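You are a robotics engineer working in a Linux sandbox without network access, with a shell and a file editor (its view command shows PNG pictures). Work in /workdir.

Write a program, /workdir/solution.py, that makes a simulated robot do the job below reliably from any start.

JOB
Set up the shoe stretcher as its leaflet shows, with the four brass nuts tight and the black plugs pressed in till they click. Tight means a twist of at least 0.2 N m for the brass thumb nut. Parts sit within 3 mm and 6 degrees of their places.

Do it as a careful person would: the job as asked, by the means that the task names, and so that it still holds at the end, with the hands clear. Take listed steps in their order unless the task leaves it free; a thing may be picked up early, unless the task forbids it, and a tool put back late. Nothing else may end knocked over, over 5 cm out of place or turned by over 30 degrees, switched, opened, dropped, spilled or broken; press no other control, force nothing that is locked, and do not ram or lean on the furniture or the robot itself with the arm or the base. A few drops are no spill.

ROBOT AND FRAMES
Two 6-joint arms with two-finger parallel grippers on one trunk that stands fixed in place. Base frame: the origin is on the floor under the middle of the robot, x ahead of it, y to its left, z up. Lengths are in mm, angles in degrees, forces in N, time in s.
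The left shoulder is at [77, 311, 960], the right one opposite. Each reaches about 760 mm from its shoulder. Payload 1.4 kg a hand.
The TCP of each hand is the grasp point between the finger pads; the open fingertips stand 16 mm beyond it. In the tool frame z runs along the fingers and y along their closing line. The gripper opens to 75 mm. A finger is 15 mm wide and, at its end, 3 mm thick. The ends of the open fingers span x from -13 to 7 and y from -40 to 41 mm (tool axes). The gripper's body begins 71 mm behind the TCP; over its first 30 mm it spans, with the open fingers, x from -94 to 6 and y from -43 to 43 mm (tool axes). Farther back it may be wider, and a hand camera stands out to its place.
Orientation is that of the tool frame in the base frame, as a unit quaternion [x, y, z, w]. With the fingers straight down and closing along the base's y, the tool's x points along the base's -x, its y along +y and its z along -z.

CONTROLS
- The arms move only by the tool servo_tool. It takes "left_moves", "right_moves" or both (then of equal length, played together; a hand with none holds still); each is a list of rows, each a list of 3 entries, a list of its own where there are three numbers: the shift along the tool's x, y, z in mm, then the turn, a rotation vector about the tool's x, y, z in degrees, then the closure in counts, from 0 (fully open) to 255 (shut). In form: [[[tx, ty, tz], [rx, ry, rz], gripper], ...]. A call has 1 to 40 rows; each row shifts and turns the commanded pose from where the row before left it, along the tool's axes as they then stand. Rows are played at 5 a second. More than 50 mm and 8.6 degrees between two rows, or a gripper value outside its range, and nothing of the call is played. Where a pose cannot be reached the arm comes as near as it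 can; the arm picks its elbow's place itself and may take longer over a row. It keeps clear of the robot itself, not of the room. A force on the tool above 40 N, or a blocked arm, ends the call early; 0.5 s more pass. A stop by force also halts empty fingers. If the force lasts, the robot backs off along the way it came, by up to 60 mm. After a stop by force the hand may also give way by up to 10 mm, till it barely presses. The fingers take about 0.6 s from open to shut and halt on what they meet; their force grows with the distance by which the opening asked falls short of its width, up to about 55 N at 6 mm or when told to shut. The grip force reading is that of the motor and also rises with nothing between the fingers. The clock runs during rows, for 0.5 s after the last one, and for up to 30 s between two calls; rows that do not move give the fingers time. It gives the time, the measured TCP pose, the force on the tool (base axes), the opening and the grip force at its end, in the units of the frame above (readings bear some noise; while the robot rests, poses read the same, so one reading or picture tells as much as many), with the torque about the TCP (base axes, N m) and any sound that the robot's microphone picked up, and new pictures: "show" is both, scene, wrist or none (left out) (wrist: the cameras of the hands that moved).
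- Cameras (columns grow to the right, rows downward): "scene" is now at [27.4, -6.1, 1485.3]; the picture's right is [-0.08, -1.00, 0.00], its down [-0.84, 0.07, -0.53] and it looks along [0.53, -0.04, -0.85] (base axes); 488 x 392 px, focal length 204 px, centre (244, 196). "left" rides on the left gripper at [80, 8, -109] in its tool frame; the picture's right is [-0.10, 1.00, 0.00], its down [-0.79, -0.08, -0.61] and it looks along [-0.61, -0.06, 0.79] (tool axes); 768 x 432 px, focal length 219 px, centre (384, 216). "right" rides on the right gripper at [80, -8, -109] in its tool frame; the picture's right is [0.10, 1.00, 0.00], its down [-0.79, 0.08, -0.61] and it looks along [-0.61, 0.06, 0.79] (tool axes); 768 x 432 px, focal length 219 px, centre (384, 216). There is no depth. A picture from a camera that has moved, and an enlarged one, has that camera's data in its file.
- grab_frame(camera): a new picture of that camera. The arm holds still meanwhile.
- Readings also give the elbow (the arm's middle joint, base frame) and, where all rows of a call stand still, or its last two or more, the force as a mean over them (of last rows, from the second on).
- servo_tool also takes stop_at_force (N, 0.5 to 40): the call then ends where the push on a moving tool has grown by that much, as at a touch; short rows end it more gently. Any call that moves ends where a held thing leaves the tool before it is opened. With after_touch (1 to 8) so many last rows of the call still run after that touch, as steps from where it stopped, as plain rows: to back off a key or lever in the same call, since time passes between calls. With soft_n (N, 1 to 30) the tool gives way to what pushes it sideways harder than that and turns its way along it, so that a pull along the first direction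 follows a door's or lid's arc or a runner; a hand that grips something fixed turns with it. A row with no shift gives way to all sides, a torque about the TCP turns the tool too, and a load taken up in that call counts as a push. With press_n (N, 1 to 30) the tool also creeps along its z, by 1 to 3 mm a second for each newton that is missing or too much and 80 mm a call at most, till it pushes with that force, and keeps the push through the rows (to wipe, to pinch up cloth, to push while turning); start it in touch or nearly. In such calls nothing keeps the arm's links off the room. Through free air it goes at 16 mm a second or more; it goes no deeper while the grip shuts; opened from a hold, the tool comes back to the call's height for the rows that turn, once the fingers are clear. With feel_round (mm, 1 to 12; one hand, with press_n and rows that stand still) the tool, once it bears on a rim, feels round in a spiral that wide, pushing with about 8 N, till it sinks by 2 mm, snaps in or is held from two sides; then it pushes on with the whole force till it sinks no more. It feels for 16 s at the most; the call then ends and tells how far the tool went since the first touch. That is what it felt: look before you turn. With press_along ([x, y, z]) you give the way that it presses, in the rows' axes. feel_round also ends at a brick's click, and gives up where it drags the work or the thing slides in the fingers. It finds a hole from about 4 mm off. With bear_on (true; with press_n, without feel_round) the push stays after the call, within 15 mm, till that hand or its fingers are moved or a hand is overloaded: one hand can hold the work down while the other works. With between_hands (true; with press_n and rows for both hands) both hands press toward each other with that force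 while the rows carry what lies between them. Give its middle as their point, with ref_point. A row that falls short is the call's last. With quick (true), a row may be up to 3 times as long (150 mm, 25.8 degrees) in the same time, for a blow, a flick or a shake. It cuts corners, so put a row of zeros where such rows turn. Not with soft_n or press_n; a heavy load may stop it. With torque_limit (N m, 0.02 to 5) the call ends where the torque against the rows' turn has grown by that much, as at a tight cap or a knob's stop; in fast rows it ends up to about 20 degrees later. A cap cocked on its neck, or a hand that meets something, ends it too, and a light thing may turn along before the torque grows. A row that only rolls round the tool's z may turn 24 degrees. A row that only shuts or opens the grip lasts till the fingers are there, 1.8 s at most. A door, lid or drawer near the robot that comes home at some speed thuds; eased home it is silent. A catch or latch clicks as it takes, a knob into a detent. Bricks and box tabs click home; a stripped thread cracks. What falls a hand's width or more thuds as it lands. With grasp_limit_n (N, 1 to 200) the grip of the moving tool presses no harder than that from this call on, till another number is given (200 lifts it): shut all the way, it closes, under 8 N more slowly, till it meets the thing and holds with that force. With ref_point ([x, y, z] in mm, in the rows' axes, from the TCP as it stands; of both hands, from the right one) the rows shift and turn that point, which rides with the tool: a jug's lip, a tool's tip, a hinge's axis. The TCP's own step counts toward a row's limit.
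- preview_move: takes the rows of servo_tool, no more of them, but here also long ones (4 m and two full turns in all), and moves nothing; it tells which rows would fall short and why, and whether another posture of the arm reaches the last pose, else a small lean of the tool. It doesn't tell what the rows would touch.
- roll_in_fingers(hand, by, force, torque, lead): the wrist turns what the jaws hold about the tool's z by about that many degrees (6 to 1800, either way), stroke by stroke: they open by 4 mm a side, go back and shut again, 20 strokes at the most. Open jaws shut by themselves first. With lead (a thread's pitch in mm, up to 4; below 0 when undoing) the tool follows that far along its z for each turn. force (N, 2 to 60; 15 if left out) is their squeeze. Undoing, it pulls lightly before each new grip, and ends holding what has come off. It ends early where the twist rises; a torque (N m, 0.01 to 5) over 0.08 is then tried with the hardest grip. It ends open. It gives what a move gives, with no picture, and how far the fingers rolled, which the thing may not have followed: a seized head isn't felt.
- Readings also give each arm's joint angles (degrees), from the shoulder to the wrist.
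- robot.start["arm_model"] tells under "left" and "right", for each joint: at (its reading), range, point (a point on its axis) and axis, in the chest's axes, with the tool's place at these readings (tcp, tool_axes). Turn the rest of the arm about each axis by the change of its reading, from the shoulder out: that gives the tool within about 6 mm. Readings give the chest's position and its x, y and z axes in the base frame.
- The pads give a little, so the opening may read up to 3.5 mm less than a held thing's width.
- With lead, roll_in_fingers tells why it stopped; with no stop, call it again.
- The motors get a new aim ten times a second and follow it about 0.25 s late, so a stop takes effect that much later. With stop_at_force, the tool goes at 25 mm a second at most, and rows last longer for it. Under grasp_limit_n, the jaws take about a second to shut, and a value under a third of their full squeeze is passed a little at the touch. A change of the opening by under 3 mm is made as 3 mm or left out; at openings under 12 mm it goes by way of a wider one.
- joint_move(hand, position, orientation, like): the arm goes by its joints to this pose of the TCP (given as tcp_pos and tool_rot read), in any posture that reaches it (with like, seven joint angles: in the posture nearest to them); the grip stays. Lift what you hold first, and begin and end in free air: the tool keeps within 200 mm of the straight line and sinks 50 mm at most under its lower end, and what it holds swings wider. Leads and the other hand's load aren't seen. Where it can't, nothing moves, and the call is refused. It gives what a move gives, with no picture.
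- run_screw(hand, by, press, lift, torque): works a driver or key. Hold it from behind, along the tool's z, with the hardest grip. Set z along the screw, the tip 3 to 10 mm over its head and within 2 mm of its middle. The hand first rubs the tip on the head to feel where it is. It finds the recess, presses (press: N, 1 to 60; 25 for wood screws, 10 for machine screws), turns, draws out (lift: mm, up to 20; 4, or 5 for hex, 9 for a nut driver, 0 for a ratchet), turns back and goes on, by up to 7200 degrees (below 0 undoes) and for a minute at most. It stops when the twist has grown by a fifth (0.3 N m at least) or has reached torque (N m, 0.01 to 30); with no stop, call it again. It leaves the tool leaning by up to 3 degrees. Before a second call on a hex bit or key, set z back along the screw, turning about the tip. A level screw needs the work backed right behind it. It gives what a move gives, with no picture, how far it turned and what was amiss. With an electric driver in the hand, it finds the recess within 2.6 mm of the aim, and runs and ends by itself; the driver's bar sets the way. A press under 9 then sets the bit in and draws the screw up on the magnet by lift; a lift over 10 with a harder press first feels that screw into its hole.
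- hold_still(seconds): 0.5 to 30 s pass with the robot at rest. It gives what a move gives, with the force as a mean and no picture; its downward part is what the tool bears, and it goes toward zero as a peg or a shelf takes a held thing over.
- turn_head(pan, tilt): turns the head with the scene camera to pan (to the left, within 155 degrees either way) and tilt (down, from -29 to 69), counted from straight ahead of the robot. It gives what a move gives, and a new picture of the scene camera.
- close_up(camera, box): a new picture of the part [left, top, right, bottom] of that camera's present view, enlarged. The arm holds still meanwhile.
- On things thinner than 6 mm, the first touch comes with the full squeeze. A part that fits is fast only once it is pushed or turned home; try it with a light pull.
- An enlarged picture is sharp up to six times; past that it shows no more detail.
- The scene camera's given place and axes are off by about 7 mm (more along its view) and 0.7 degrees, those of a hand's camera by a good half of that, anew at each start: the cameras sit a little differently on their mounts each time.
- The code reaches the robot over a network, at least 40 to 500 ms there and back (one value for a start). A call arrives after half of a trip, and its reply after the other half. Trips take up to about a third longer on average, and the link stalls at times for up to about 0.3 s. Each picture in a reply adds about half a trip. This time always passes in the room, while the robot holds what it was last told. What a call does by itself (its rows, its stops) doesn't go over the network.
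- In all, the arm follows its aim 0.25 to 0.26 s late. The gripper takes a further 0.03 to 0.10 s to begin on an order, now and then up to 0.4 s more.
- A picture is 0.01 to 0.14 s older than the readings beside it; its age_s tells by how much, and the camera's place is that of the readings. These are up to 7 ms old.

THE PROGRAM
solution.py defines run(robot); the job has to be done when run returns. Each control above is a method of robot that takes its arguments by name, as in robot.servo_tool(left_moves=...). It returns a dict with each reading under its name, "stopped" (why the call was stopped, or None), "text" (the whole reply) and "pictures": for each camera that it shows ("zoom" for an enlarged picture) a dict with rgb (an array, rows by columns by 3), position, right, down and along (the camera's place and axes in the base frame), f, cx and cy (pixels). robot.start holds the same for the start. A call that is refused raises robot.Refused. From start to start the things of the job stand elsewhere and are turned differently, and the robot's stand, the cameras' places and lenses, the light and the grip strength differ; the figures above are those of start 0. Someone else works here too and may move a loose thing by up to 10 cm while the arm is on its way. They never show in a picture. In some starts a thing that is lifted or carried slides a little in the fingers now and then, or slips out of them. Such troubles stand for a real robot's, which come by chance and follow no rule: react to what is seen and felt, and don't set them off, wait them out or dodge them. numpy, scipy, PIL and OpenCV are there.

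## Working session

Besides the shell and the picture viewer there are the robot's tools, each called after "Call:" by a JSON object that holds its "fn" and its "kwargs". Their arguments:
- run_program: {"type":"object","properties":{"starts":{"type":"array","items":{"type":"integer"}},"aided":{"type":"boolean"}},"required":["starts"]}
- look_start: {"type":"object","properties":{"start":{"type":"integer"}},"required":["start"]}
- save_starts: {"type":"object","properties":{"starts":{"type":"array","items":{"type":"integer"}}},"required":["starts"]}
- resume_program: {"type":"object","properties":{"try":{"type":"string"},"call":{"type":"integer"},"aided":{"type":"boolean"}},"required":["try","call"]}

Start 0 reads:
clock: 0.0
left_tcp_pos: [258.5, 463.8, 984.3]
left_tool_rot: [-0.008, 1.0, 0.006, -0.009]
left_force: [0.7, -0.7, 0.7]
left_ft_torque: [0.02, 0.03, -0.03]
left_finger_gap: 75.1
left_finger_force: 0.0
left_joint angles: [-33.5, 5.0, 0.0, 98.6, 76.9, 91.1, -32.6]
left_elbow: [96.2, 323.9, 1223.0]
right_tcp_pos: [306.7, -127.1, 988.6]
right_tool_rot: [-0.008, 1.0, 0.01, 0.001]
right_force: [-0.4, 0.4, 1.1]
right_ft_torque: [0.01, -0.01, -0.02]
right_finger_gap: 75.1
right_finger_force: 0.0
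right_joint angles: [30.4, 14.0, 0.0, 86.9, 78.5, 89.1, 29.6]
right_elbow: [131.9, -258.1, 1215.9]
chest position: [0.0, 0.1, 960.0]
chest axes: [[1.0, 0.0004, 0.0], [-0.0004, 1.0, 0.0], [0.0, 0.0, 1.0]]
head pan, tilt: [-4.7, 57.7]
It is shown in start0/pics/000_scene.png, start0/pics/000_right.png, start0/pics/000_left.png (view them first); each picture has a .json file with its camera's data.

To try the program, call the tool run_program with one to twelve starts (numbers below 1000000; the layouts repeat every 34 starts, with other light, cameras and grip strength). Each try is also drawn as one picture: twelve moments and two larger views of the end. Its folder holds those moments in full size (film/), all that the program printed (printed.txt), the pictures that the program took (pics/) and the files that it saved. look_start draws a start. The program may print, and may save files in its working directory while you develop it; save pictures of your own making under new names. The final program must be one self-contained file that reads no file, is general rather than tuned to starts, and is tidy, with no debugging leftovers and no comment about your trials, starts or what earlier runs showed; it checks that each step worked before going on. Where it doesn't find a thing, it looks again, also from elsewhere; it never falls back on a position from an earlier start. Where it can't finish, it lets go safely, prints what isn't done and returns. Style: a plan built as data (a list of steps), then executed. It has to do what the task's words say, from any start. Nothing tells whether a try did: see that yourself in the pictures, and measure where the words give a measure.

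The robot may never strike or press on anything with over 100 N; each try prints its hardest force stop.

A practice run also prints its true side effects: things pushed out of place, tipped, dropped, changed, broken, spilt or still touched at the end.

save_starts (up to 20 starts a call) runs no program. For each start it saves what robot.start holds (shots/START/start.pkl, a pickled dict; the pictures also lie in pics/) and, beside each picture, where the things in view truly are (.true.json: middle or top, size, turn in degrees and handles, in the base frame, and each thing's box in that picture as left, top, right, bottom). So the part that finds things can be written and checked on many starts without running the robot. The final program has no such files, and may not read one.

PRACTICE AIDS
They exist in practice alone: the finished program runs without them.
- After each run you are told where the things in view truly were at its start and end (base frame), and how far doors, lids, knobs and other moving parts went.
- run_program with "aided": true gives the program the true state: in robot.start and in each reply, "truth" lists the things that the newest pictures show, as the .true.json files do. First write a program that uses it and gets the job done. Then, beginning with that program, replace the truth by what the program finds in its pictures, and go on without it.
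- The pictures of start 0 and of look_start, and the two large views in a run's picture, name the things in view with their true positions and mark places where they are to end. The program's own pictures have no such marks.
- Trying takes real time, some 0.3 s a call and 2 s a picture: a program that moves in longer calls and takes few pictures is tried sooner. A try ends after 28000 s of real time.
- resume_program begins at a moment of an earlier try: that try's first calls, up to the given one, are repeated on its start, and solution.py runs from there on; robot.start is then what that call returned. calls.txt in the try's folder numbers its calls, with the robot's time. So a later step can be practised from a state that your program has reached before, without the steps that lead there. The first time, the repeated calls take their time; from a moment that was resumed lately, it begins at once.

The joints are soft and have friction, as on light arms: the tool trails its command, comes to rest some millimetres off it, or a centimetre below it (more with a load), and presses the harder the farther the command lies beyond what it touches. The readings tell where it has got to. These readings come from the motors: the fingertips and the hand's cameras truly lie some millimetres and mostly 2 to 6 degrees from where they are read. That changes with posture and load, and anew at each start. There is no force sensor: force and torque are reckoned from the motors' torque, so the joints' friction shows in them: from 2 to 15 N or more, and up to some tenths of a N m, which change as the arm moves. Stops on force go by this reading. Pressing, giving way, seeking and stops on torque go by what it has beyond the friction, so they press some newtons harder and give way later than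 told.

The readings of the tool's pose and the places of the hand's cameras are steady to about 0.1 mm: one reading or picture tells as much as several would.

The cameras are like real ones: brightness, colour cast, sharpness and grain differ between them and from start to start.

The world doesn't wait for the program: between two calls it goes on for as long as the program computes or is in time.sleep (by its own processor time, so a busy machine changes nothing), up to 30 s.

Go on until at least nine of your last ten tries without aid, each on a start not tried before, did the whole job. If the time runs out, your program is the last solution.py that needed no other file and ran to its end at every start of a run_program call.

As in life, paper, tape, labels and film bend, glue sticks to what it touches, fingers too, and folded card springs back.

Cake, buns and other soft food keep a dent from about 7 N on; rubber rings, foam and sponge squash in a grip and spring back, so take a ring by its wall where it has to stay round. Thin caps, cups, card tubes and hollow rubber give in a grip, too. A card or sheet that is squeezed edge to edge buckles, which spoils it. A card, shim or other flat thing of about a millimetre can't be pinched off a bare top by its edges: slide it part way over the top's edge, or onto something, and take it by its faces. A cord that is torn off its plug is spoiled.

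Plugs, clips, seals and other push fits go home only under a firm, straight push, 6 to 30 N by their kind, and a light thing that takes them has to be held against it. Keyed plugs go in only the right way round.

```bash
cd /workdir; ls -laR . | head -50; cat start0/pics/*.json; nproc; free -g; python3 -V; pip list 2>/dev/null
```

```text
.:
total 16
drwxr-xr-x  4 agent agent 4096 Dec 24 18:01 .
drwxr-xr-x 22 root  root  4096 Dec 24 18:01 ..
drwxr-xr-x  2 agent agent 4096 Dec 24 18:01 pics
drwxr-xr-x  3 agent agent 4096 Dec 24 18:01 start0

./pics:
total 8
drwxr-xr-x 2 agent agent 4096 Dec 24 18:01 .
drwxr-xr-x 4 agent agent 4096 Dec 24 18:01 ..

./start0:
total 12
drwxr-xr-x 3 agent agent 4096 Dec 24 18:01 .
drwxr-xr-x 4 agent agent 4096 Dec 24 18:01 ..
drwxr-xr-x 2 agent agent 4096 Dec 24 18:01 pics

./start0/pics:
total 1240
drwxr-xr-x 2 agent agent   4096 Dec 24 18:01 .
drwxr-xr-x 3 agent agent   4096 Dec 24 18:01 ..
-rw-r--r-- 1 agent agent    195 Jan  1  1970 000_left.json
-rw-r--r-- 1 agent agent 510628 Jan  1  1970 000_left.png
-rw-r--r-- 1 agent agent    196 Jan  1  1970 000_right.json
-rw-r--r-- 1 agent agent 482240 Jan  1  1970 000_right.png
-rw-r--r-- 1 agent agent    195 Jan  1  1970 000_scene.json
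-rw-r--r-- 1 agent agent 250212 Jan  1  1970 000_scene.png
{"position": [181.5, 468.1, 1095.5], "right": [0.081, 0.9967, 0.0086], "down": [0.7996, -0.0701, 0.5964], "along": [0.595, -0.0413, -0.8026], "f": 218.9, "cx": 384.0, "cy": 216.0, "age_s": 0.029}{"position": [226.7, -137.5, 1098.3], "right": [-0.1127, 0.9935, 0.0173], "down": [0.785, 0.0784, 0.6146], "along": [0.6092, 0.0829, -0.7887], "f": 218.9, "cx": 384.0, "cy": 216.0, "age_s": 0.024}{"position": [27.4, -6.1, 1485.3], "right": [-0.0819, -0.9966, 0.0], "down": [-0.8424, 0.0693, -0.5344], "along": [0.5326, -0.0438, -0.8452], "f": 203.8, "cx": 244.0, "cy": 196.0, "age_s": 0.044}2
               total        used        free      shared  buff/cache   available
Mem:               3           0           3           0           0           3
Swap:              0           0           0
Python 3.13.15
```

View /workdir/start0/pics/000_scene.png

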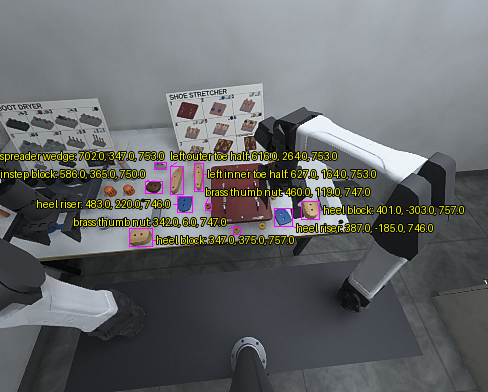

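View /workdir/start0/pics/000_right.png

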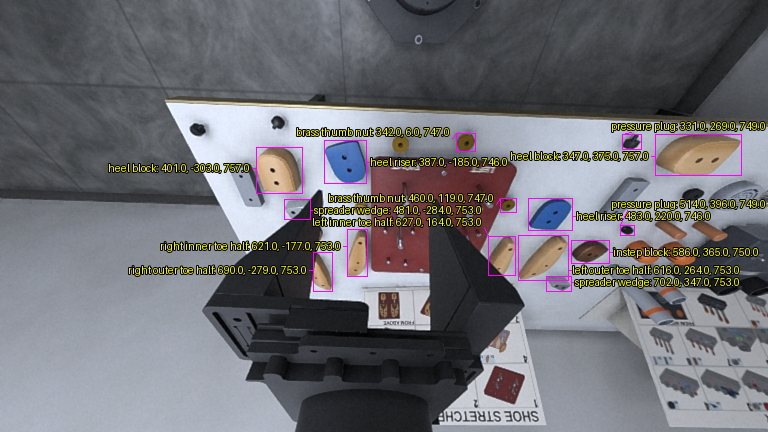

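View /workdir/start0/pics/000_left.png

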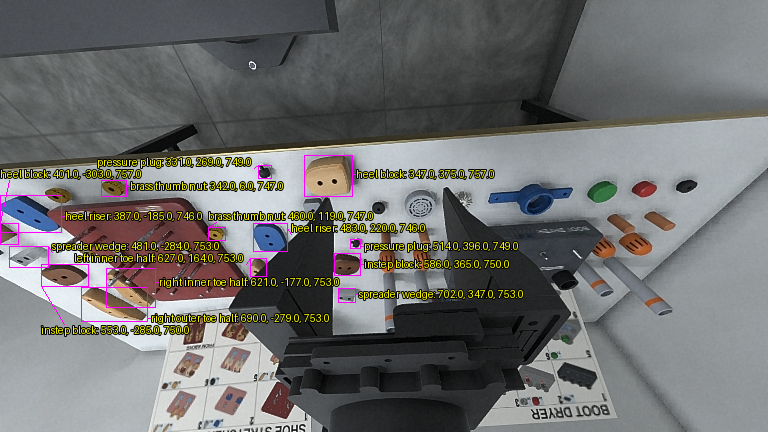

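Call:
{"fn": "save_starts", "kwargs": {"starts": [0,1,2,3,4,5,6,7,8,9,10,11,12,13,14,15,16,17,18,19]}}

```text
shots/0: start.pkl, pics/000_scene.true.json, pics/000_right.true.json, pics/000_left.true.json
shots/1: start.pkl, pics/000_scene.true.json, pics/000_right.true.json, pics/000_left.true.json
shots/2: start.pkl, pics/000_scene.true.json, pics/000_right.true.json, pics/000_left.true.json
shots/3: start.pkl, pics/000_scene.true.json, pics/000_right.true.json, pics/000_left.true.json
shots/4: start.pkl, pics/000_scene.true.json, pics/000_right.true.json, pics/000_left.true.json
shots/5: start.pkl, pics/000_scene.true.json, pics/000_right.true.json, pics/000_left.true.json
shots/6: start.pkl, pics/000_scene.true.json, pics/000_right.true.json, pics/000_left.true.json
shots/7: start.pkl, pics/000_scene.true.json, pics/000_right.true.json, pics/000_left.true.json
shots/8: start.pkl, pics/000_scene.true.json, pics/000_right.true.json, pics/000_left.true.json
shots/9: start.pkl, pics/000_scene.true.json, pics/000_right.true.json, pics/000_left.true.json
shots/10: start.pkl, pics/000_scene.true.json, pics/000_right.true.json, pics/000_left.true.json
shots/11: start.pkl, pics/000_scene.true.json, pics/000_right.true.json, pics/000_left.true.json
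shots/12: start.pkl, pics/000_scene.true.json, pics/000_right.true.json, pics/000_left.true.json
shots/13: start.pkl, pics/000_scene.true.json, pics/000_right.true.json, pics/000_left.true.json
shots/14: start.pkl, pics/000_scene.true.json, pics/000_right.true.json, pics/000_left.true.json
shots/15: start.pkl, pics/000_scene.true.json, pics/000_right.true.json, pics/000_left.true.json
shots/16: start.pkl, pics/000_scene.true.json, pics/000_right.true.json, pics/000_left.true.json
shots/17: start.pkl, pics/000_scene.true.json, pics/000_right.true.json, pics/000_left.true.json
shots/18: start.pkl, pics/000_scene.true.json, pics/000_right.true.json, pics/000_left.true.json
shots/19: start.pkl, pics/000_scene.true.json, pics/000_right.true.json, pics/000_left.true.json
```

Call:
{"fn": "look_start", "kwargs": {"start": 1}}

```text
clock: 0.0
left_tcp_pos: [303.9, 139.4, 988.0]
left_tool_rot: [0.005, 1.0, -0.009, 0.005]
left_force: [0.2, 0.0, 0.2]
left_ft_torque: [-0.04, 0.0, -0.02]
left_finger_gap: 75.0
left_finger_force: 0.0
left_joint angles: [29.0, 11.8, 0.0, 89.6, 77.6, 89.4, 28.4]
left_elbow: [124.8, 264.1, 1218.0]
right_tcp_pos: [260.3, -468.2, 985.6]
right_tool_rot: [0.005, 1.0, -0.003, -0.007]
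right_force: [0.8, 0.5, -0.3]
right_ft_torque: [0.02, -0.04, 0.02]
right_finger_gap: 75.0
right_finger_force: 0.1
right_joint angles: [-34.2, 5.8, 0.0, 97.4, 77.3, 90.7, -33.6]
right_elbow: [99.0, -326.0, 1223.0]
chest position: [0.0, 0.2, 960.0]
chest axes: [[1.0, 0.0004, 0.0], [-0.0004, 1.0, 0.0], [0.0, 0.0, 1.0]]
head pan, tilt: [5.6, 58.7]
pictures: runs/002_start1/pics/000_scene.png, runs/002_start1/pics/000_right.png, runs/002_start1/pics/000_left.png
```

View /workdir/runs/002_start1/pics/000_scene.png

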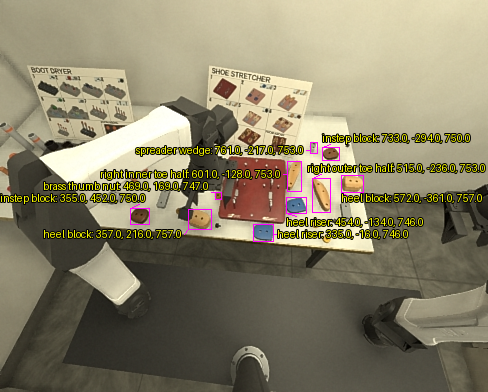

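View /workdir/runs/002_start1/pics/000_left.png

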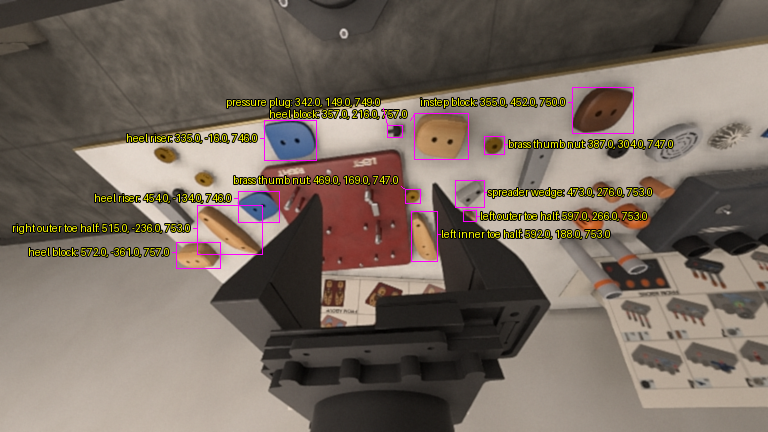

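```bash
cd /workdir; cat > solution.py <<'EOF'
import numpy as np
def run(robot):
    r = robot.close_up(camera="scene", box=[160,75,280,165])
    print(r["text"]); p=r["pictures"]["zoom"]; print(p["rgb"].shape, {k:v for k,v in p.items() if k!="rgb"})
    for box in ([165,85,215,125],[200,80,250,120],[225,80,275,120],[170,115,225,155],[215,115,270,155]):
        r = robot.close_up(camera="scene", box=box)
        p=r["pictures"]["zoom"]; print(p["rgb"].shape, {k:v for k,v in p.items() if k!="rgb"})
    r = robot.close_up(camera="scene", box=[200,150,285,235])
    r = robot.close_up(camera="scene", box=[120,140,340,260])
    print(robot.start.get("truth"))
EOF
```

```text
(no output)
```

Call:
{"fn": "run_program", "kwargs": {"starts": [0], "aided": true}}

```text
start 0: the program ran to its end; ended at 4 s after 8 calls; force stops 0; side effects: none; picture: runs/003_start0/film.png
truly, at the start (base frame, mm): left outer toe half middle [616.0, 264.0, 753.0], turned -90.0 degrees; left inner toe half middle [627.0, 164.0, 753.0], turned -91.0 degrees; spreader wedge middle [702.0, 347.0, 753.0], turned 163.0 degrees; instep block middle [586.0, 365.0, 750.0], turned -16.0 degrees; heel riser middle [483.0, 220.0, 746.0], turned -94.0 degrees; heel block middle [347.0, 375.0, 757.0], turned 3.0 degrees; right outer toe half middle [690.0, -279.0, 753.0], turned -88.0 degrees; right inner toe half middle [621.0, -177.0, 753.0], turned -96.0 degrees; spreader wedge middle [481.0, -284.0, 753.0], turned 18.0 degrees; instep block middle [553.0, -285.0, 750.0], turned 8.0 degrees; heel riser middle [387.0, -185.0, 746.0], turned 106.0 degrees; heel block middle [401.0, -303.0, 757.0], turned -90.0 degrees; pressure plug middle [331.0, 269.0, 749.0], turned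 94.0 degrees; pressure plug middle [514.0, 396.0, 749.0], turned 61.0 degrees; brass thumb nut middle [460.0, 119.0, 747.0], turned 109.0 degrees; brass thumb nut middle [342.0, 6.0, 747.0], turned 72.0 degrees
truly, at the end (base frame, mm): left outer toe half middle [616.0, 264.0, 753.0], turned -90.0 degrees; left inner toe half middle [627.0, 164.0, 753.0], turned -91.0 degrees; spreader wedge middle [702.0, 347.0, 753.0], turned 163.0 degrees; instep block middle [586.0, 365.0, 750.0], turned -16.0 degrees; heel riser middle [483.0, 220.0, 746.0], turned -94.0 degrees; heel block middle [347.0, 375.0, 757.0], turned 3.0 degrees; right outer toe half middle [690.0, -279.0, 753.0], turned -88.0 degrees; right inner toe half middle [621.0, -177.0, 753.0], turned -96.0 degrees; spreader wedge middle [481.0, -284.0, 753.0], turned 18.0 degrees; instep block middle [553.0, -285.0, 750.0], turned 8.0 degrees; heel riser middle [387.0, -185.0, 746.0], turned 106.0 degrees; heel block middle [401.0, -303.0, 757.0], turned -90.0 degrees; pressure plug middle [331.0, 269.0, 749.0], turned 94.0 degrees; pressure plug middle [514.0, 396.0, 749.0], turned 61.0 degrees; brass thumb nut middle [460.0, 119.0, 747.0], turned 109.0 degrees; brass thumb nut middle [342.0, 6.0, 747.0], turned 72.0 degrees
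, 'right': array([-0.0823, -0.9966,  0.    ]), 'down': array([-0.8424,  0.0696, -0.5344]), 'along': array([ 0.5326, -0.044 , -0.8452]), 'f': 1808.5, 'cx': 257.3, 'cy': 737.2, 'age_s': 0.042}
[{'name': 'left outer toe half', 'centre': [616.0, 264.0, 753.0], 'size': [46.0, 146.0, 26.0], 'yaw': -90.0, 'tilt': 0, 'foot_top_z': [740.0, 766.0]}, {'name': 'left inner toe half', 'centre': [627.0, 164.0, 753.0], 'size': [43.0, 153.0, 26.0], 'yaw': -91.0, 'tilt': 0, 'foot_top_z': [740.0, 766.0]}, {'name': 'spreader wedge', 'centre': [702.0, 347.0, 753.0], 'size': [27.0, 43.0, 26.0], 'yaw': 163.0, 'tilt': 0, 'foot_top_z': [740.0, 766.0]}, {'name': 'instep block', 'centre': [586.0, 365.0, 750.0], 'size': [58.0, 64.0, 20.0], 'yaw': -16.0, 'tilt': 0, 'foot_top_z': [740.0, 760.0]}, {'name': 'heel riser', 'centre': [483.0, 220.0, 746.0], 'size': [58.0, 72.0, 12.0], 'yaw': -94.0, 'tilt': 0, 'foot_top_z': [740.0, 752.0]}, {'name': 'heel block', 'centre': [347.0, 375.0, 757.0], 'size': [58.0, 72.0, 34.0], 'yaw': 3.0, 'tilt': 0, 'foot_top_z': [740.0, 774.0]}, {'name': 'right outer toe half', 'centre': [690.0, -279.0, 753.0], 'size': [46.0, 146.0, 26.0], 'yaw': -88.0, 'tilt': 0, 'foot_top_z': [740.0, 766.0]}, {'name': 'right inner toe half', 'centre': [621.0, -177.0, 753.0], 'size': [43.0, 153.0, 26.0], 'yaw': -96.0, 'tilt': 0, 'foot_top_z': [740.0, 766.0]}, {'name': 'spreader wedge', 'centre': [481.0, -284.0, 753.0], 'size': [27.0, 43.0, 26.0], 'yaw': 18.0, 'tilt': 0, 'foot_top_z': [740.0, 766.0]}, {'name': 'instep block', 'centre': [553.0, -285.0, 750.0], 'size': [58.0, 64.0, 20.0], 'yaw': 8.0, 'tilt': 0, 'foot_top_z': [740.0, 760.0]}, {'name': 'heel riser', 'centre': [387.0, -185.0, 746.0], 'size': [58.0, 72.0, 12.0], 'yaw': 106.0, 'tilt': 0, 'foot_top_z': [740.0, 752.0]}, {'name': 'heel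 block', 'centre': [401.0, -303.0, 757.0], 'size': [58.0, 72.0, 34.0], 'yaw': -90.0, 'tilt': 0, 'foot_top_z': [740.0, 774.0]}, {'name': 'pressure plug', 'centre': [331.0, 269.0, 749.0], 'size': [18.0, 18.0, 22.0], 'yaw': 94.0, 'tilt': 90, 'foot_top_z': [739.0, 759.0]}, {'name': 'pressure plug', 'centre': [514.0, 396.0, 749.0], 'size': [18.0, 18.0, 22.0], 'yaw': 61.0, 'tilt': 90, 'foot_top_z': [740.0, 758.0]}, {'name': 'brass thumb nut', 'centre': [460.0, 119.0, 747.0], 'size': [27.0, 27.0, 14.0], 'yaw': 109.0, 'tilt': 0, 'foot_top_z': [740.0, 754.0]}, {'name': 'brass thumb nut', 'centre': [342.0, 6.0, 747.0], 'size': [27.0, 27.0, 14.0], 'yaw': 72.0, 'tilt': 0, 'foot_top_z': [740.0, 754.0]}]
```

```bash
cd /workdir; ls -R runs/003_start0; cat runs/003_start0/printed.txt | cut -c1-600; cat runs/003_start0/calls.txt
```

```text
runs/003_start0:
calls.txt
film
film.png
pics
printed.txt
solution.py

runs/003_start0/film:
00_0s.png
01_0s.png
02_0s.png
03_0s.png
04_0s.png
05_0s.png
06_4s.png
07_4s.png
08_4s.png
09_4s.png
10_4s.png
11_4s.png

runs/003_start0/pics:
000_left.json
000_left.png
000_right.json
000_right.png
000_scene.json
000_scene.png
001_zoom.json
001_zoom.png
002_zoom.json
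002_zoom.png
003_zoom.json
003_zoom.png
004_zoom.json
004_zoom.png
005_zoom.json
005_zoom.png
006_zoom.json
006_zoom.png
007_zoom.json
007_zoom.png
008_zoom.json
008_zoom.png
4.07 times; it has an f, cx and cy of its own
(392, 488, 3) {'position': array([  27.3,   -6.1, 1485.3]), 'right': array([-0.0824, -0.9966,  0.    ]), 'down': array([-0.8424,  0.0696, -0.5344]), 'along': array([ 0.5326, -0.044 , -0.8452]), 'f': 828.9, 'cx': 341.6, 'cy': 505.1, 'age_s': 0.025}
(392, 488, 3) {'position': array([  27.3,   -6.1, 1485.3]), 'right': array([-0.0823, -0.9966,  0.    ]), 'down': array([-0.8424,  0.0696, -0.5344]), 'along': array([ 0.5326, -0.044 , -0.8452]), 'f': 1989.4, 'cx': 771.0, 'cy': 1084.2, 'age_s': 0.04}
(392, 488, 3) {'position': array([  27.4,   -6.1, 1485.3]), 'right': array([-0.0823, -0.9966,  0.    ]), 'down': array([-0.8424,  0.0696, -0.5344]), 'along': array([ 0.5326, -0.044 , -0.8452]), 'f': 1989.4, 'cx': 429.4, 'cy': 1133.0, 'age_s': 0.029}
(392, 488, 3) {'position': array([  27.4,   -6.1, 1485.3]), 'right': array([-0.0823, -0.9966,  0.    ]), 'down': array([-0.8424,  0.0696, -0.5344]), 'along': array([ 0.5326, -0.044 , -0.8452]), 'f': 1989.4, 'cx': 185.4, 'cy': 1133.0, 'age_s': 0.015}
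(392, 488, 3) {'position': array([  27.4,   -6.1, 1485.3]), 'right': array([-0.0823, -0.9966,  0.    ]), 'down': array([-0.8424,  0.0696, -0.5344]), 'along': array([ 0.5326, -0.044 , -0.8452]), 'f': 1808.5, 'cx': 656.6, 'cy': 737.2, 'age_s': 0.013}
(392, 488, 3) {'position': array([  27.4,   -6.1, 1485.3]), 'right': array([-0.0823, -0.9966,  0.    ]), 'down': array([-0.8424,  0.0696, -0.5344]), 'along': array([ 0.5326, -0.044 , -0.8452]), 'f': 1808.5, 'cx': 257.3, 'cy': 737.2, 'age_s': 0.042}
[{'name': 'left outer toe half', 'centre': [616.0, 264.0, 753.0], 'size': [46.0, 146.0, 26.0], 'yaw': -90.0, 'tilt': 0, 'foot_top_z': [740.0, 766.0]}, {'name': 'left inner toe half', 'centre': [627.0, 164.0, 753.0], 'size': [43.0, 153.0, 26.0], 'yaw': -91.0, 'tilt': 0, 'foot_top_z': [740.0, 766.0]}, {'name': 'spreader wedge', 'centre': [702.0, 347.0, 753.0], 'size': [27.0, 43.0, 26.0], 'yaw': 163.0, 'tilt': 0, 'foot_top_z': [740.0, 766.0]}, {'name': 'instep block', 'centre': [586.0, 365.0, 750.0], 'size': [58.0, 64.0, 20.0], 'yaw': -16.0, 'tilt': 0, 'foot_top_z': [740.0, 760.0]}, {'name': 'hee
1 0.2 s close_up
2 0.7 s close_up
3 1.2 s close_up
4 1.6 s close_up
5 2.1 s close_up
6 2.5 s close_up
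7 3.0 s close_up
8 3.4 s close_up
```

View /workdir/runs/003_start0/film.png

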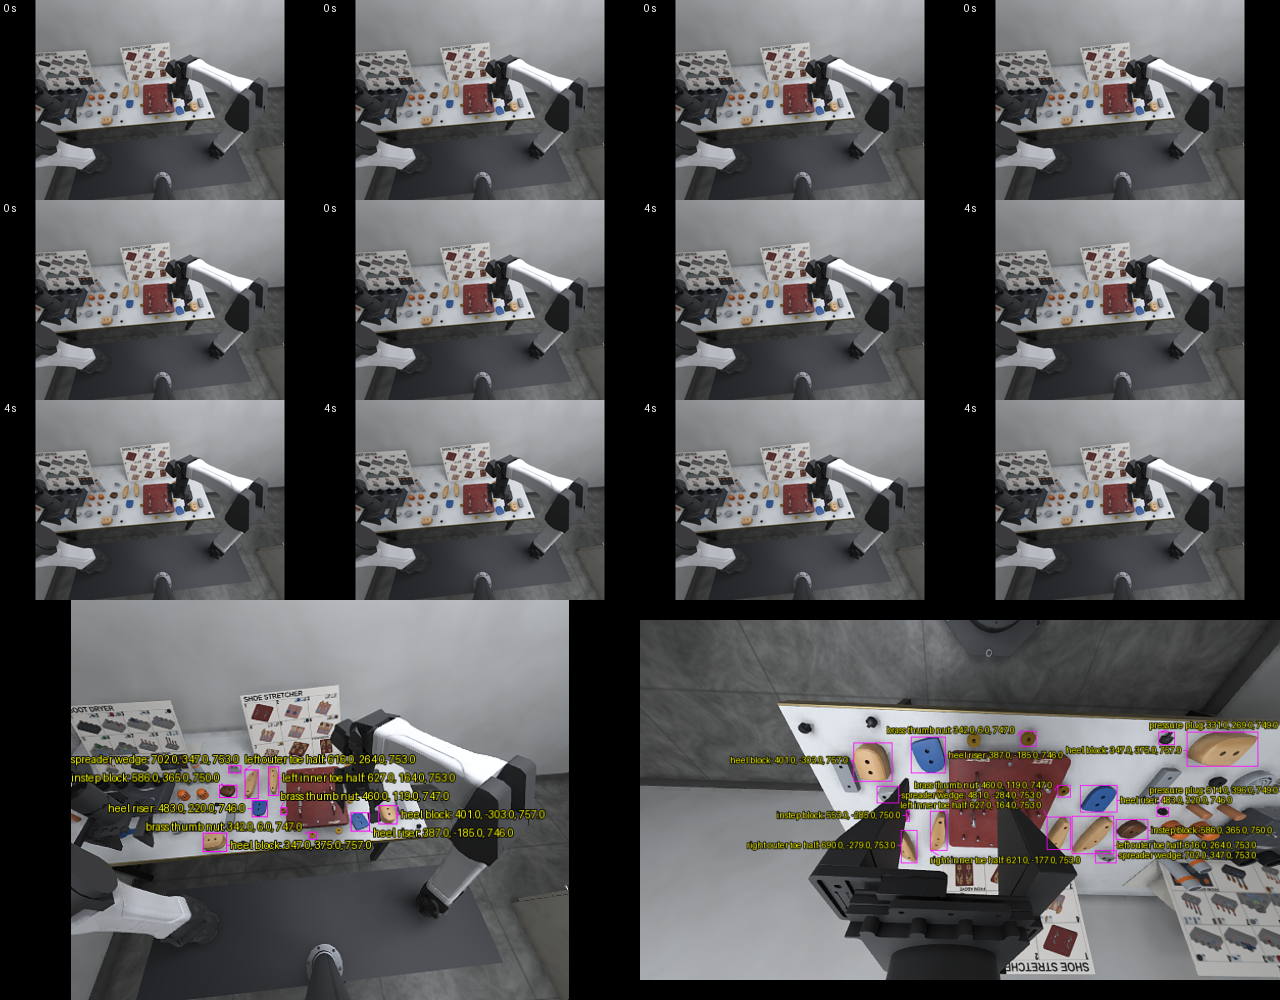

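```bash
cd /workdir; mkdir -p v; cat > mont.py <<'EOF'
import sys, cv2, numpy as np
def montage(files, cols, out, scale=1.0):
    ims=[cv2.imread(f) if isinstance(f,str) else f for f in files]
    if scale!=1: ims=[cv2.resize(i,None,fx=scale,fy=scale,interpolation=cv2.INTER_CUBIC if scale>1 else cv2.INTER_AREA) for i in ims]
    h=max(i.shape[0] for i in ims); w=max(i.shape[1] for i in ims)
    rows=(len(ims)+cols-1)//cols
    M=np.zeros((rows*h,cols*w,3),np.uint8)
    for k,i in enumerate(ims):
        M[(k//cols)*h:(k//cols)*h+i.shape[0],(k%cols)*w:(k%cols)*w+i.shape[1]]=i
    cv2.imwrite(out,M)
if __name__=="__main__":
    montage(sys.argv[4:],int(sys.argv[2]),sys.argv[1],float(sys.argv[3]))
EOF
python3 mont.py v/a.png 3 1.2 runs/003_start0/pics/00[1-6]_zoom.png;python3 mont.py v/b.png 2 1.6 runs/003_start0/pics/00[78]_zoom.png
```

```text
(no output)
```

View /workdir/v/a.png

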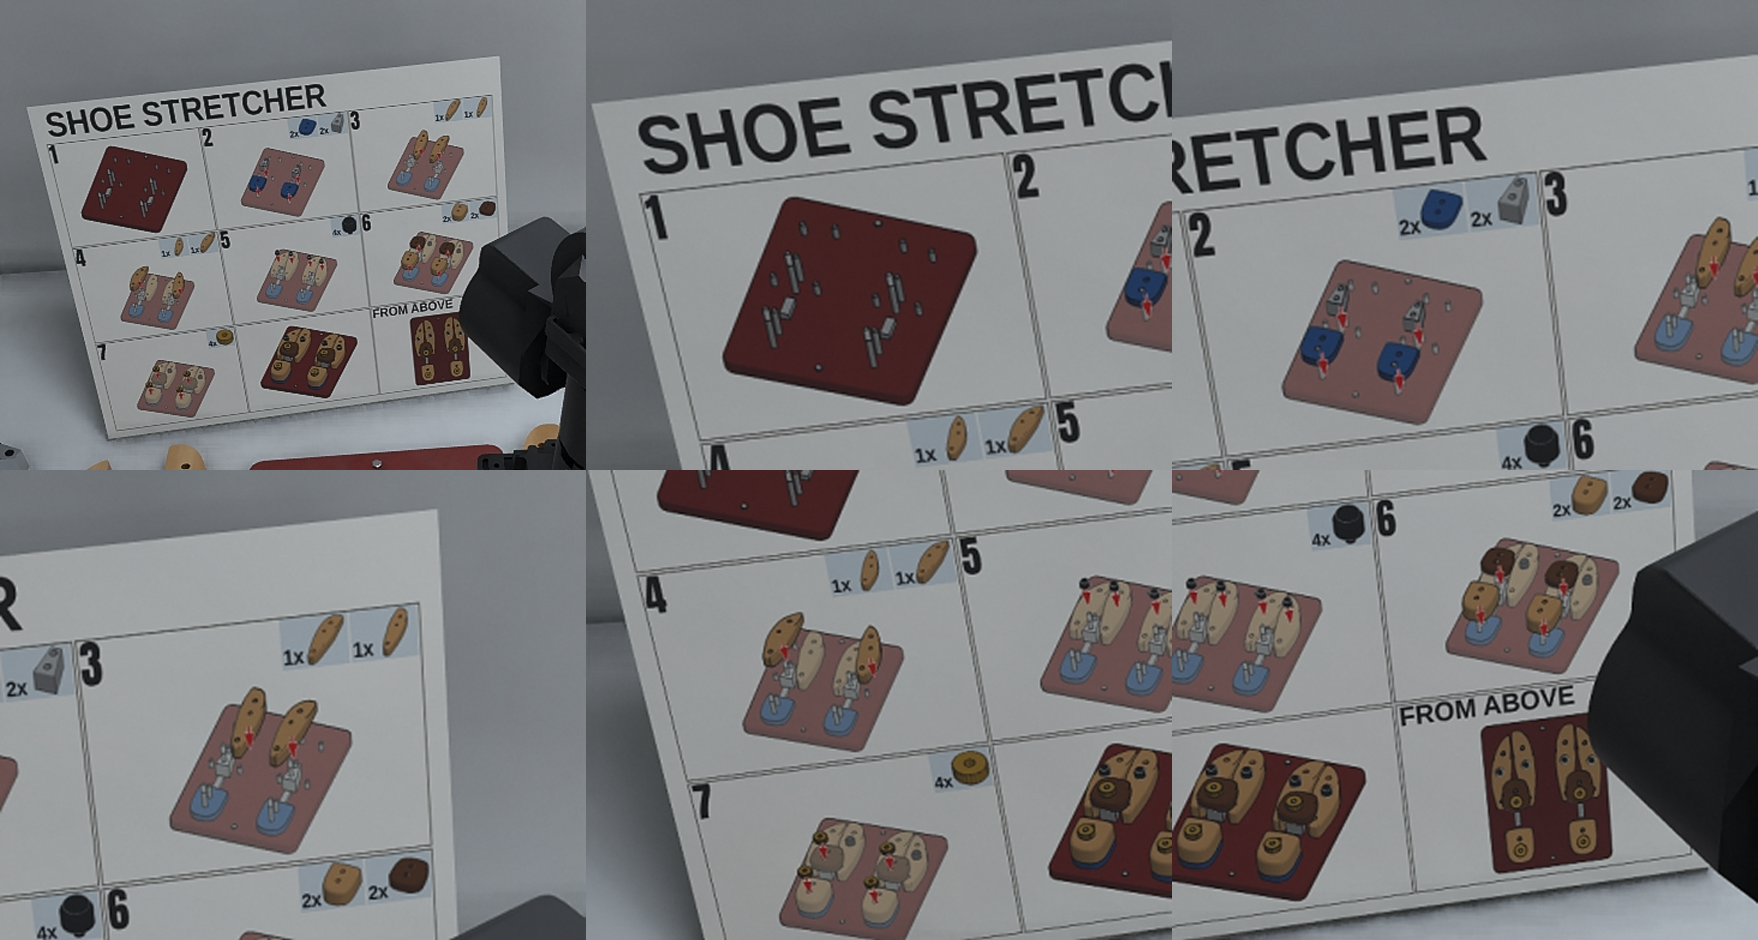

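View /workdir/v/b.png

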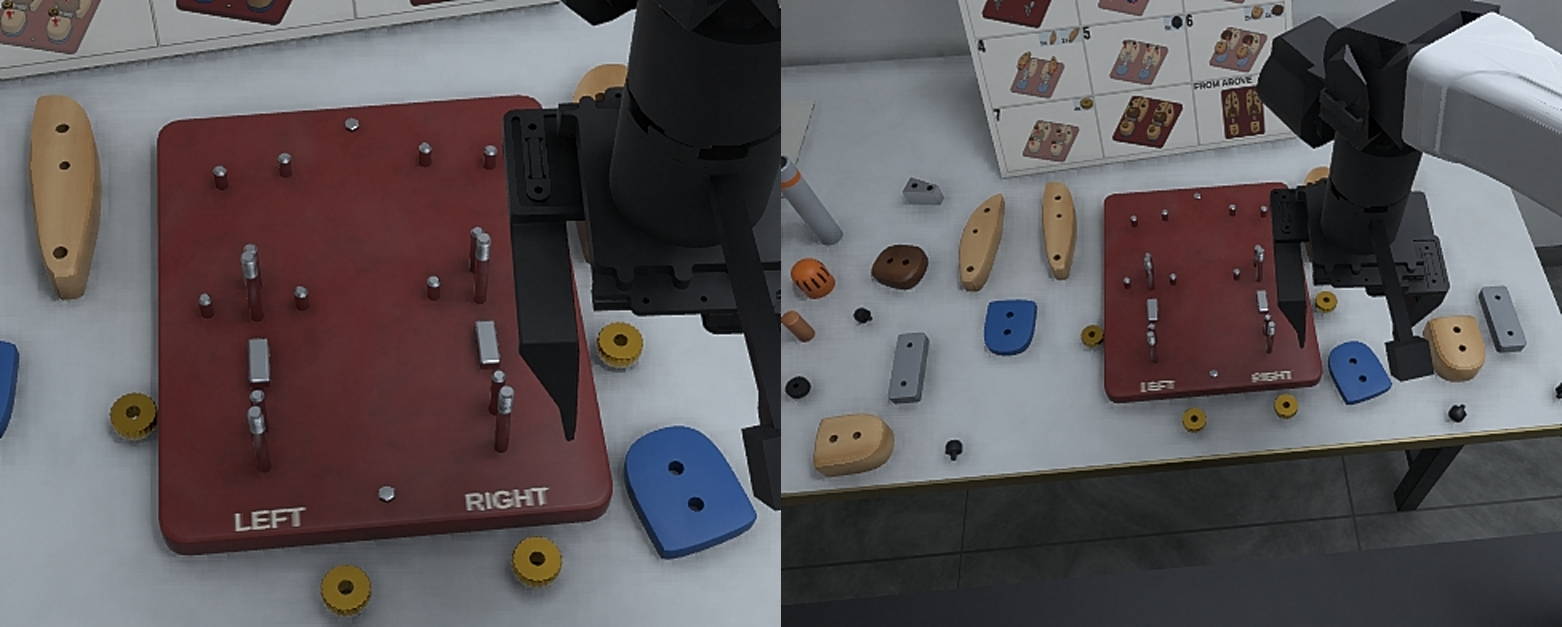

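```bash
cd /workdir; python3 - <<'EOF'
import json,glob,collections,numpy as np
allt=collections.defaultdict(list)
for s in range(20):
    th={}
    for c in ("scene","left","right"):
        for t in json.load(open(f"shots/{s}/pics/000_{c}.true.json"))["things"]:
            th[(t["name"],tuple(t["centre"]))]=t
    print(s,len(th),end="; ")
    for t in th.values(): allt[t["name"]].append((s,*t["centre"],t["yaw"],t["tilt"],t["size"],t.get("foot_top_z")))
print()
for n,l in allt.items():
    a=np.array([x[1:6] for x in l])
    print(n,len(l),"min",a.min(0),"max",a.max(0),set(tuple(x[6]) for x in l))
    if "toe" in n: print("   yaws",sorted(a[:,3].astype(int).tolist()), "y",sorted(a[:,1].astype(int).tolist()))
print([x[:6] for x in allt["pressure plug"]])
EOF
python3 mont.py v/a.png 4 1.0 shots/{0,1,2,3,4,5,6,7,8,9,10,11}/pics/000_scene.png
```

```text
0 16; 1 16; 2 16; 3 16; 4 16; 5 16; 6 16; 7 16; 8 16; 9 16; 10 16; 11 16; 12 16; 13 16; 14 16; 15 16; 16 16; 17 16; 18 16; 19 16; 
left outer toe half 20 min [ 448.  154.  753. -103.    0.] max [616. 377. 753. -70.   0.] {(46.0, 146.0, 26.0)}
   yaws [-103, -98, -98, -97, -95, -94, -93, -91, -90, -90, -90, -89, -87, -86, -81, -79, -77, -77, -73, -70] y [154, 181, 191, 201, 221, 230, 230, 233, 246, 251, 264, 266, 278, 294, 294, 312, 317, 318, 334, 377]
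left inner toe half 20 min [ 420.   79.  753. -108.    0.] max [630. 240. 753. -71.   0.] {(43.0, 153.0, 26.0)}
   yaws [-108, -101, -100, -97, -97, -97, -95, -94, -91, -91, -90, -88, -88, -88, -87, -86, -85, -83, -80, -71] y [79, 84, 88, 118, 120, 135, 140, 145, 148, 159, 164, 186, 188, 210, 216, 222, 224, 231, 235, 240]
spreader wedge 40 min [ 194. -433.  753. -174.    0.] max [761. 438. 753. 176.   0.] {(27.0, 43.0, 26.0)}
instep block 40 min [ 289. -440.  750. -170.    0.] max [755. 452. 750. 176.   0.] {(58.0, 64.0, 20.0)}
heel riser 40 min [ 201. -449.  746. -172.    0.] max [483. 265. 746. 180.   0.] {(58.0, 72.0, 12.0)}
heel block 40 min [ 194. -361.  757. -157.    0.] max [681. 470. 757. 104.   0.] {(58.0, 72.0, 34.0)}
right outer toe half 20 min [ 419. -358.  753. -104.    0.] max [ 690. -177.  753.  -73.    0.] {(46.0, 146.0, 26.0)}
   yaws [-104, -100, -99, -95, -95, -94, -92, -91, -91, -91, -90, -90, -90, -88, -87, -86, -86, -83, -80, -73] y [-358, -343, -338, -325, -325, -296, -296, -295, -279, -274, -263, -256, -252, -236, -234, -227, -205, -184, -181, -177]
right inner toe half 20 min [ 442. -258.  753. -100.    0.] max [621. -69. 753. -65.   0.] {(43.0, 153.0, 26.0)}
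   yaws [-100, -100, -99, -98, -97, -96, -95, -93, -92, -91, -90, -90, -89, -88, -88, -86, -85, -82, -82, -65] y [-258, -241, -228, -221, -219, -215, -208, -190, -177, -177, -177, -168, -151, -128, -128, -123, -122, -120, -107, -69]
pressure plug 40 min [ 214. -292.  749. -177.   90.] max [687. 514. 749. 180.  90.] {(18.0, 18.0, 22.0)}
brass thumb nut 40 min [ 189. -177.  747. -177.    0.] max [575. 554. 747. 177.   0.] {(27.0, 27.0, 14.0)}
[(0, 331.0, 269.0, 749.0, 94.0, 90), (0, 514.0, 396.0, 749.0, 61.0, 90), (1, 342.0, 149.0, 749.0, 177.0, 90), (1, 687.0, 360.0, 749.0, 82.0, 90), (2, 675.0, 273.0, 749.0, 25.0, 90), (2, 478.0, 301.0, 749.0, 37.0, 90), (3, 279.0, 400.0, 749.0, 119.0, 90), (3, 591.0, 429.0, 749.0, 96.0, 90), (4, 589.0, 459.0, 749.0, -144.0, 90), (4, 605.0, 514.0, 749.0, 6.0, 90), (5, 292.0, 293.0, 749.0, 108.0, 90), (5, 571.0, 299.0, 749.0, -149.0, 90), (6, 263.0, 423.0, 749.0, -1.0, 90), (6, 264.0, 108.0, 749.0, 120.0, 90), (7, 608.0, 346.0, 749.0, 42.0, 90), (7, 245.0, 397.0, 749.0, -87.0, 90), (8, 336.0, 16.0, 749.0, -135.0, 90), (8, 337.0, -292.0, 749.0, 102.0, 90), (9, 353.0, 253.0, 749.0, 151.0, 90), (9, 495.0, 384.0, 749.0, 2.0, 90), (10, 563.0, 398.0, 749.0, -157.0, 90), (10, 377.0, 478.0, 749.0, 179.0, 90), (11, 549.0, 273.0, 749.0, 147.0, 90), (11, 466.0, 254.0, 749.0, -30.0, 90), (12, 437.0, 164.0, 749.0, -121.0, 90), (12, 494.0, 314.0, 749.0, 58.0, 90), (13, 361.0, 269.0, 749.0, 94.0, 90), (13, 349.0, 140.0, 749.0, -82.0, 90), (14, 214.0, 310.0, 749.0, 118.0, 90), (14, 515.0, 439.0, 749.0, 168.0, 90), (15, 360.0, 164.0, 749.0, -177.0, 90), (15, 509.0, 246.0, 749.0, 98.0, 90), (16, 273.0, 330.0, 749.0, 180.0, 90), (16, 257.0, 104.0, 749.0, 61.0, 90), (17, 276.0, 82.0, 749.0, 65.0, 90), (17, 491.0, 274.0, 749.0, -123.0, 90), (18, 366.0, 351.0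, 749.0, -16.0, 90), (18, 536.0, 467.0, 749.0, -42.0, 90), (19, 231.0, 178.0, 749.0, 166.0, 90), (19, 276.0, 236.0, 749.0, -172.0, 90)]
```

View /workdir/v/a.png

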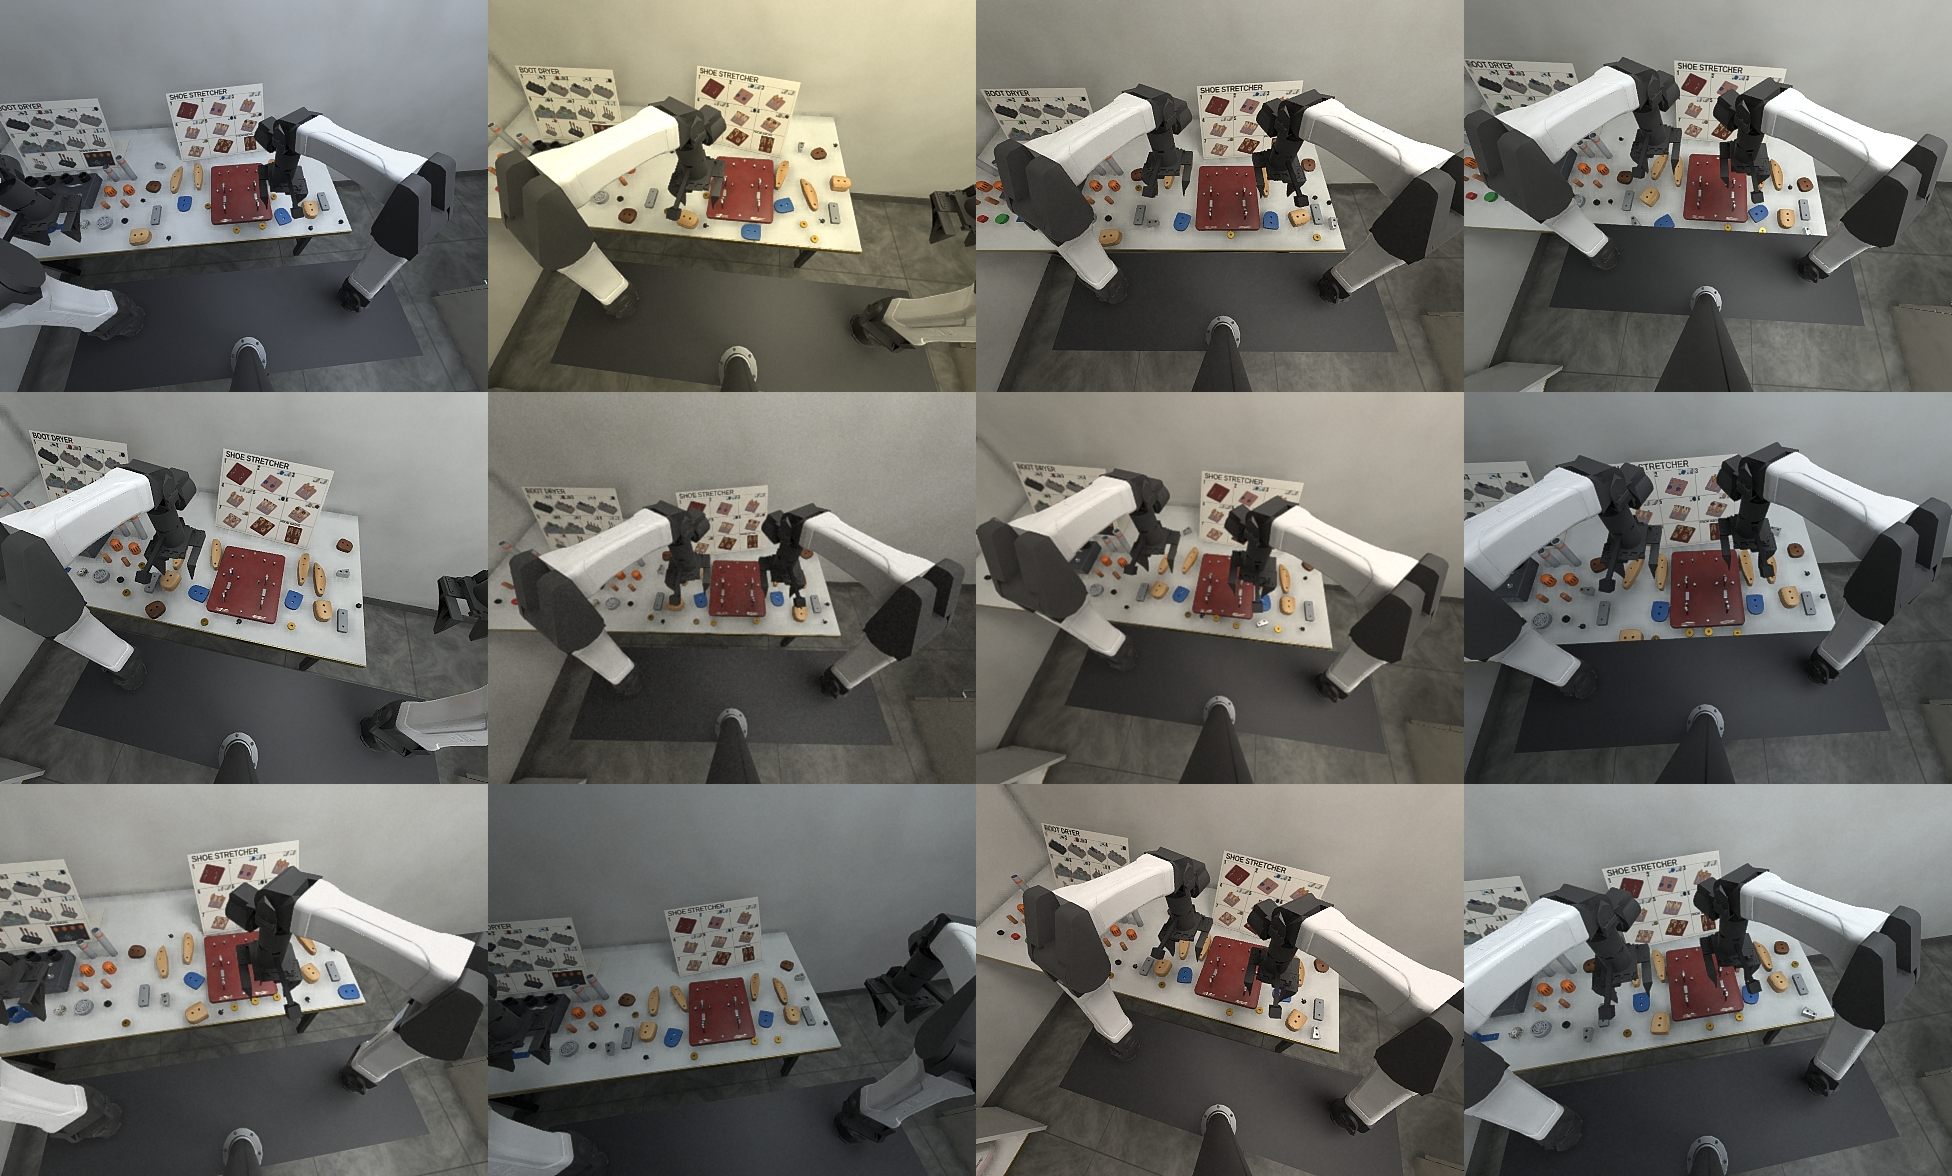

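```bash
cd /workdir; cat > solution.py <<'EOF'
import numpy as np, time
from scipy.spatial.transform import Rotation as Rot
def pose(r,h): return np.array(r[h+"_tcp_pos"]), Rot.from_quat(r[h+"_tool_rot"])
DOWN=Rot.from_quat([0,1,0,0])
def show(tag,r,h="right"):
    p,R=pose(r,h)
    print(tag,"t",r["clock"],"p",np.round(p,2),"rot",np.round((R*DOWN.inv()).as_rotvec(degrees=True),2),"F",r[h+"_force"],"J",r[h+"_joint angles"],r["stopped"])
def run(robot):
    r=robot.start; show("start",r)
    z=[[0,0,0],[0,0,0],0]
    for i in range(3):
        r=robot.servo_tool(right_moves=[z]); show("zero",r)
    print(r["text"]); print(r.keys())
    for d in ([1,0,0],[1,0,0],[1,0,0],[2,0,0],[5,0,0],[-1,0,0],[-1,0,0],[-1,0,0],[-2,0,0],[-5,0,0],
              [0,1,0],[0,1,0],[0,1,0],[0,2,0],[0,5,0],[0,-1,0],[0,-1,0],[0,-1,0],[0,-2,0],[0,-5,0],
              [0,0,1],[0,0,1],[0,0,1],[0,0,2],[0,0,5],[0,0,-1],[0,0,-1],[0,0,-1],[0,0,-2],[0,0,-5],
              [-40,0,0],[-40,0,0],[0,40,0],[0,40,0],[0,0,40],[0,0,-40]):
        r=robot.servo_tool(right_moves=[[d,[0,0,0],0]]); show(str(d),r)
    r=robot.hold_still(seconds=2); show("hold",r); print(r["text"])
    r=robot.joint_move(hand="right",position=[480,0,900],orientation=[0,1,0,0]); show("jm",r); print(r["text"])
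    r=robot.servo_tool(right_moves=[z],show="wrist"); show("zero",r); print(r["text"])
    print(robot.preview_move(right_moves=[[[-400,0,0],[0,0,0],0]])["text"])
    r=robot.close_up(camera="right",box=[256,100,512,244]); print(r["text"]); print(r["pictures"]["zoom"]["rgb"].shape)
    r=robot.close_up(camera="right",box=[300,100,400,300]); print(r["text"]); print(r["pictures"]["zoom"]["rgb"].shape)
EOF
```

```text
(no output)
```

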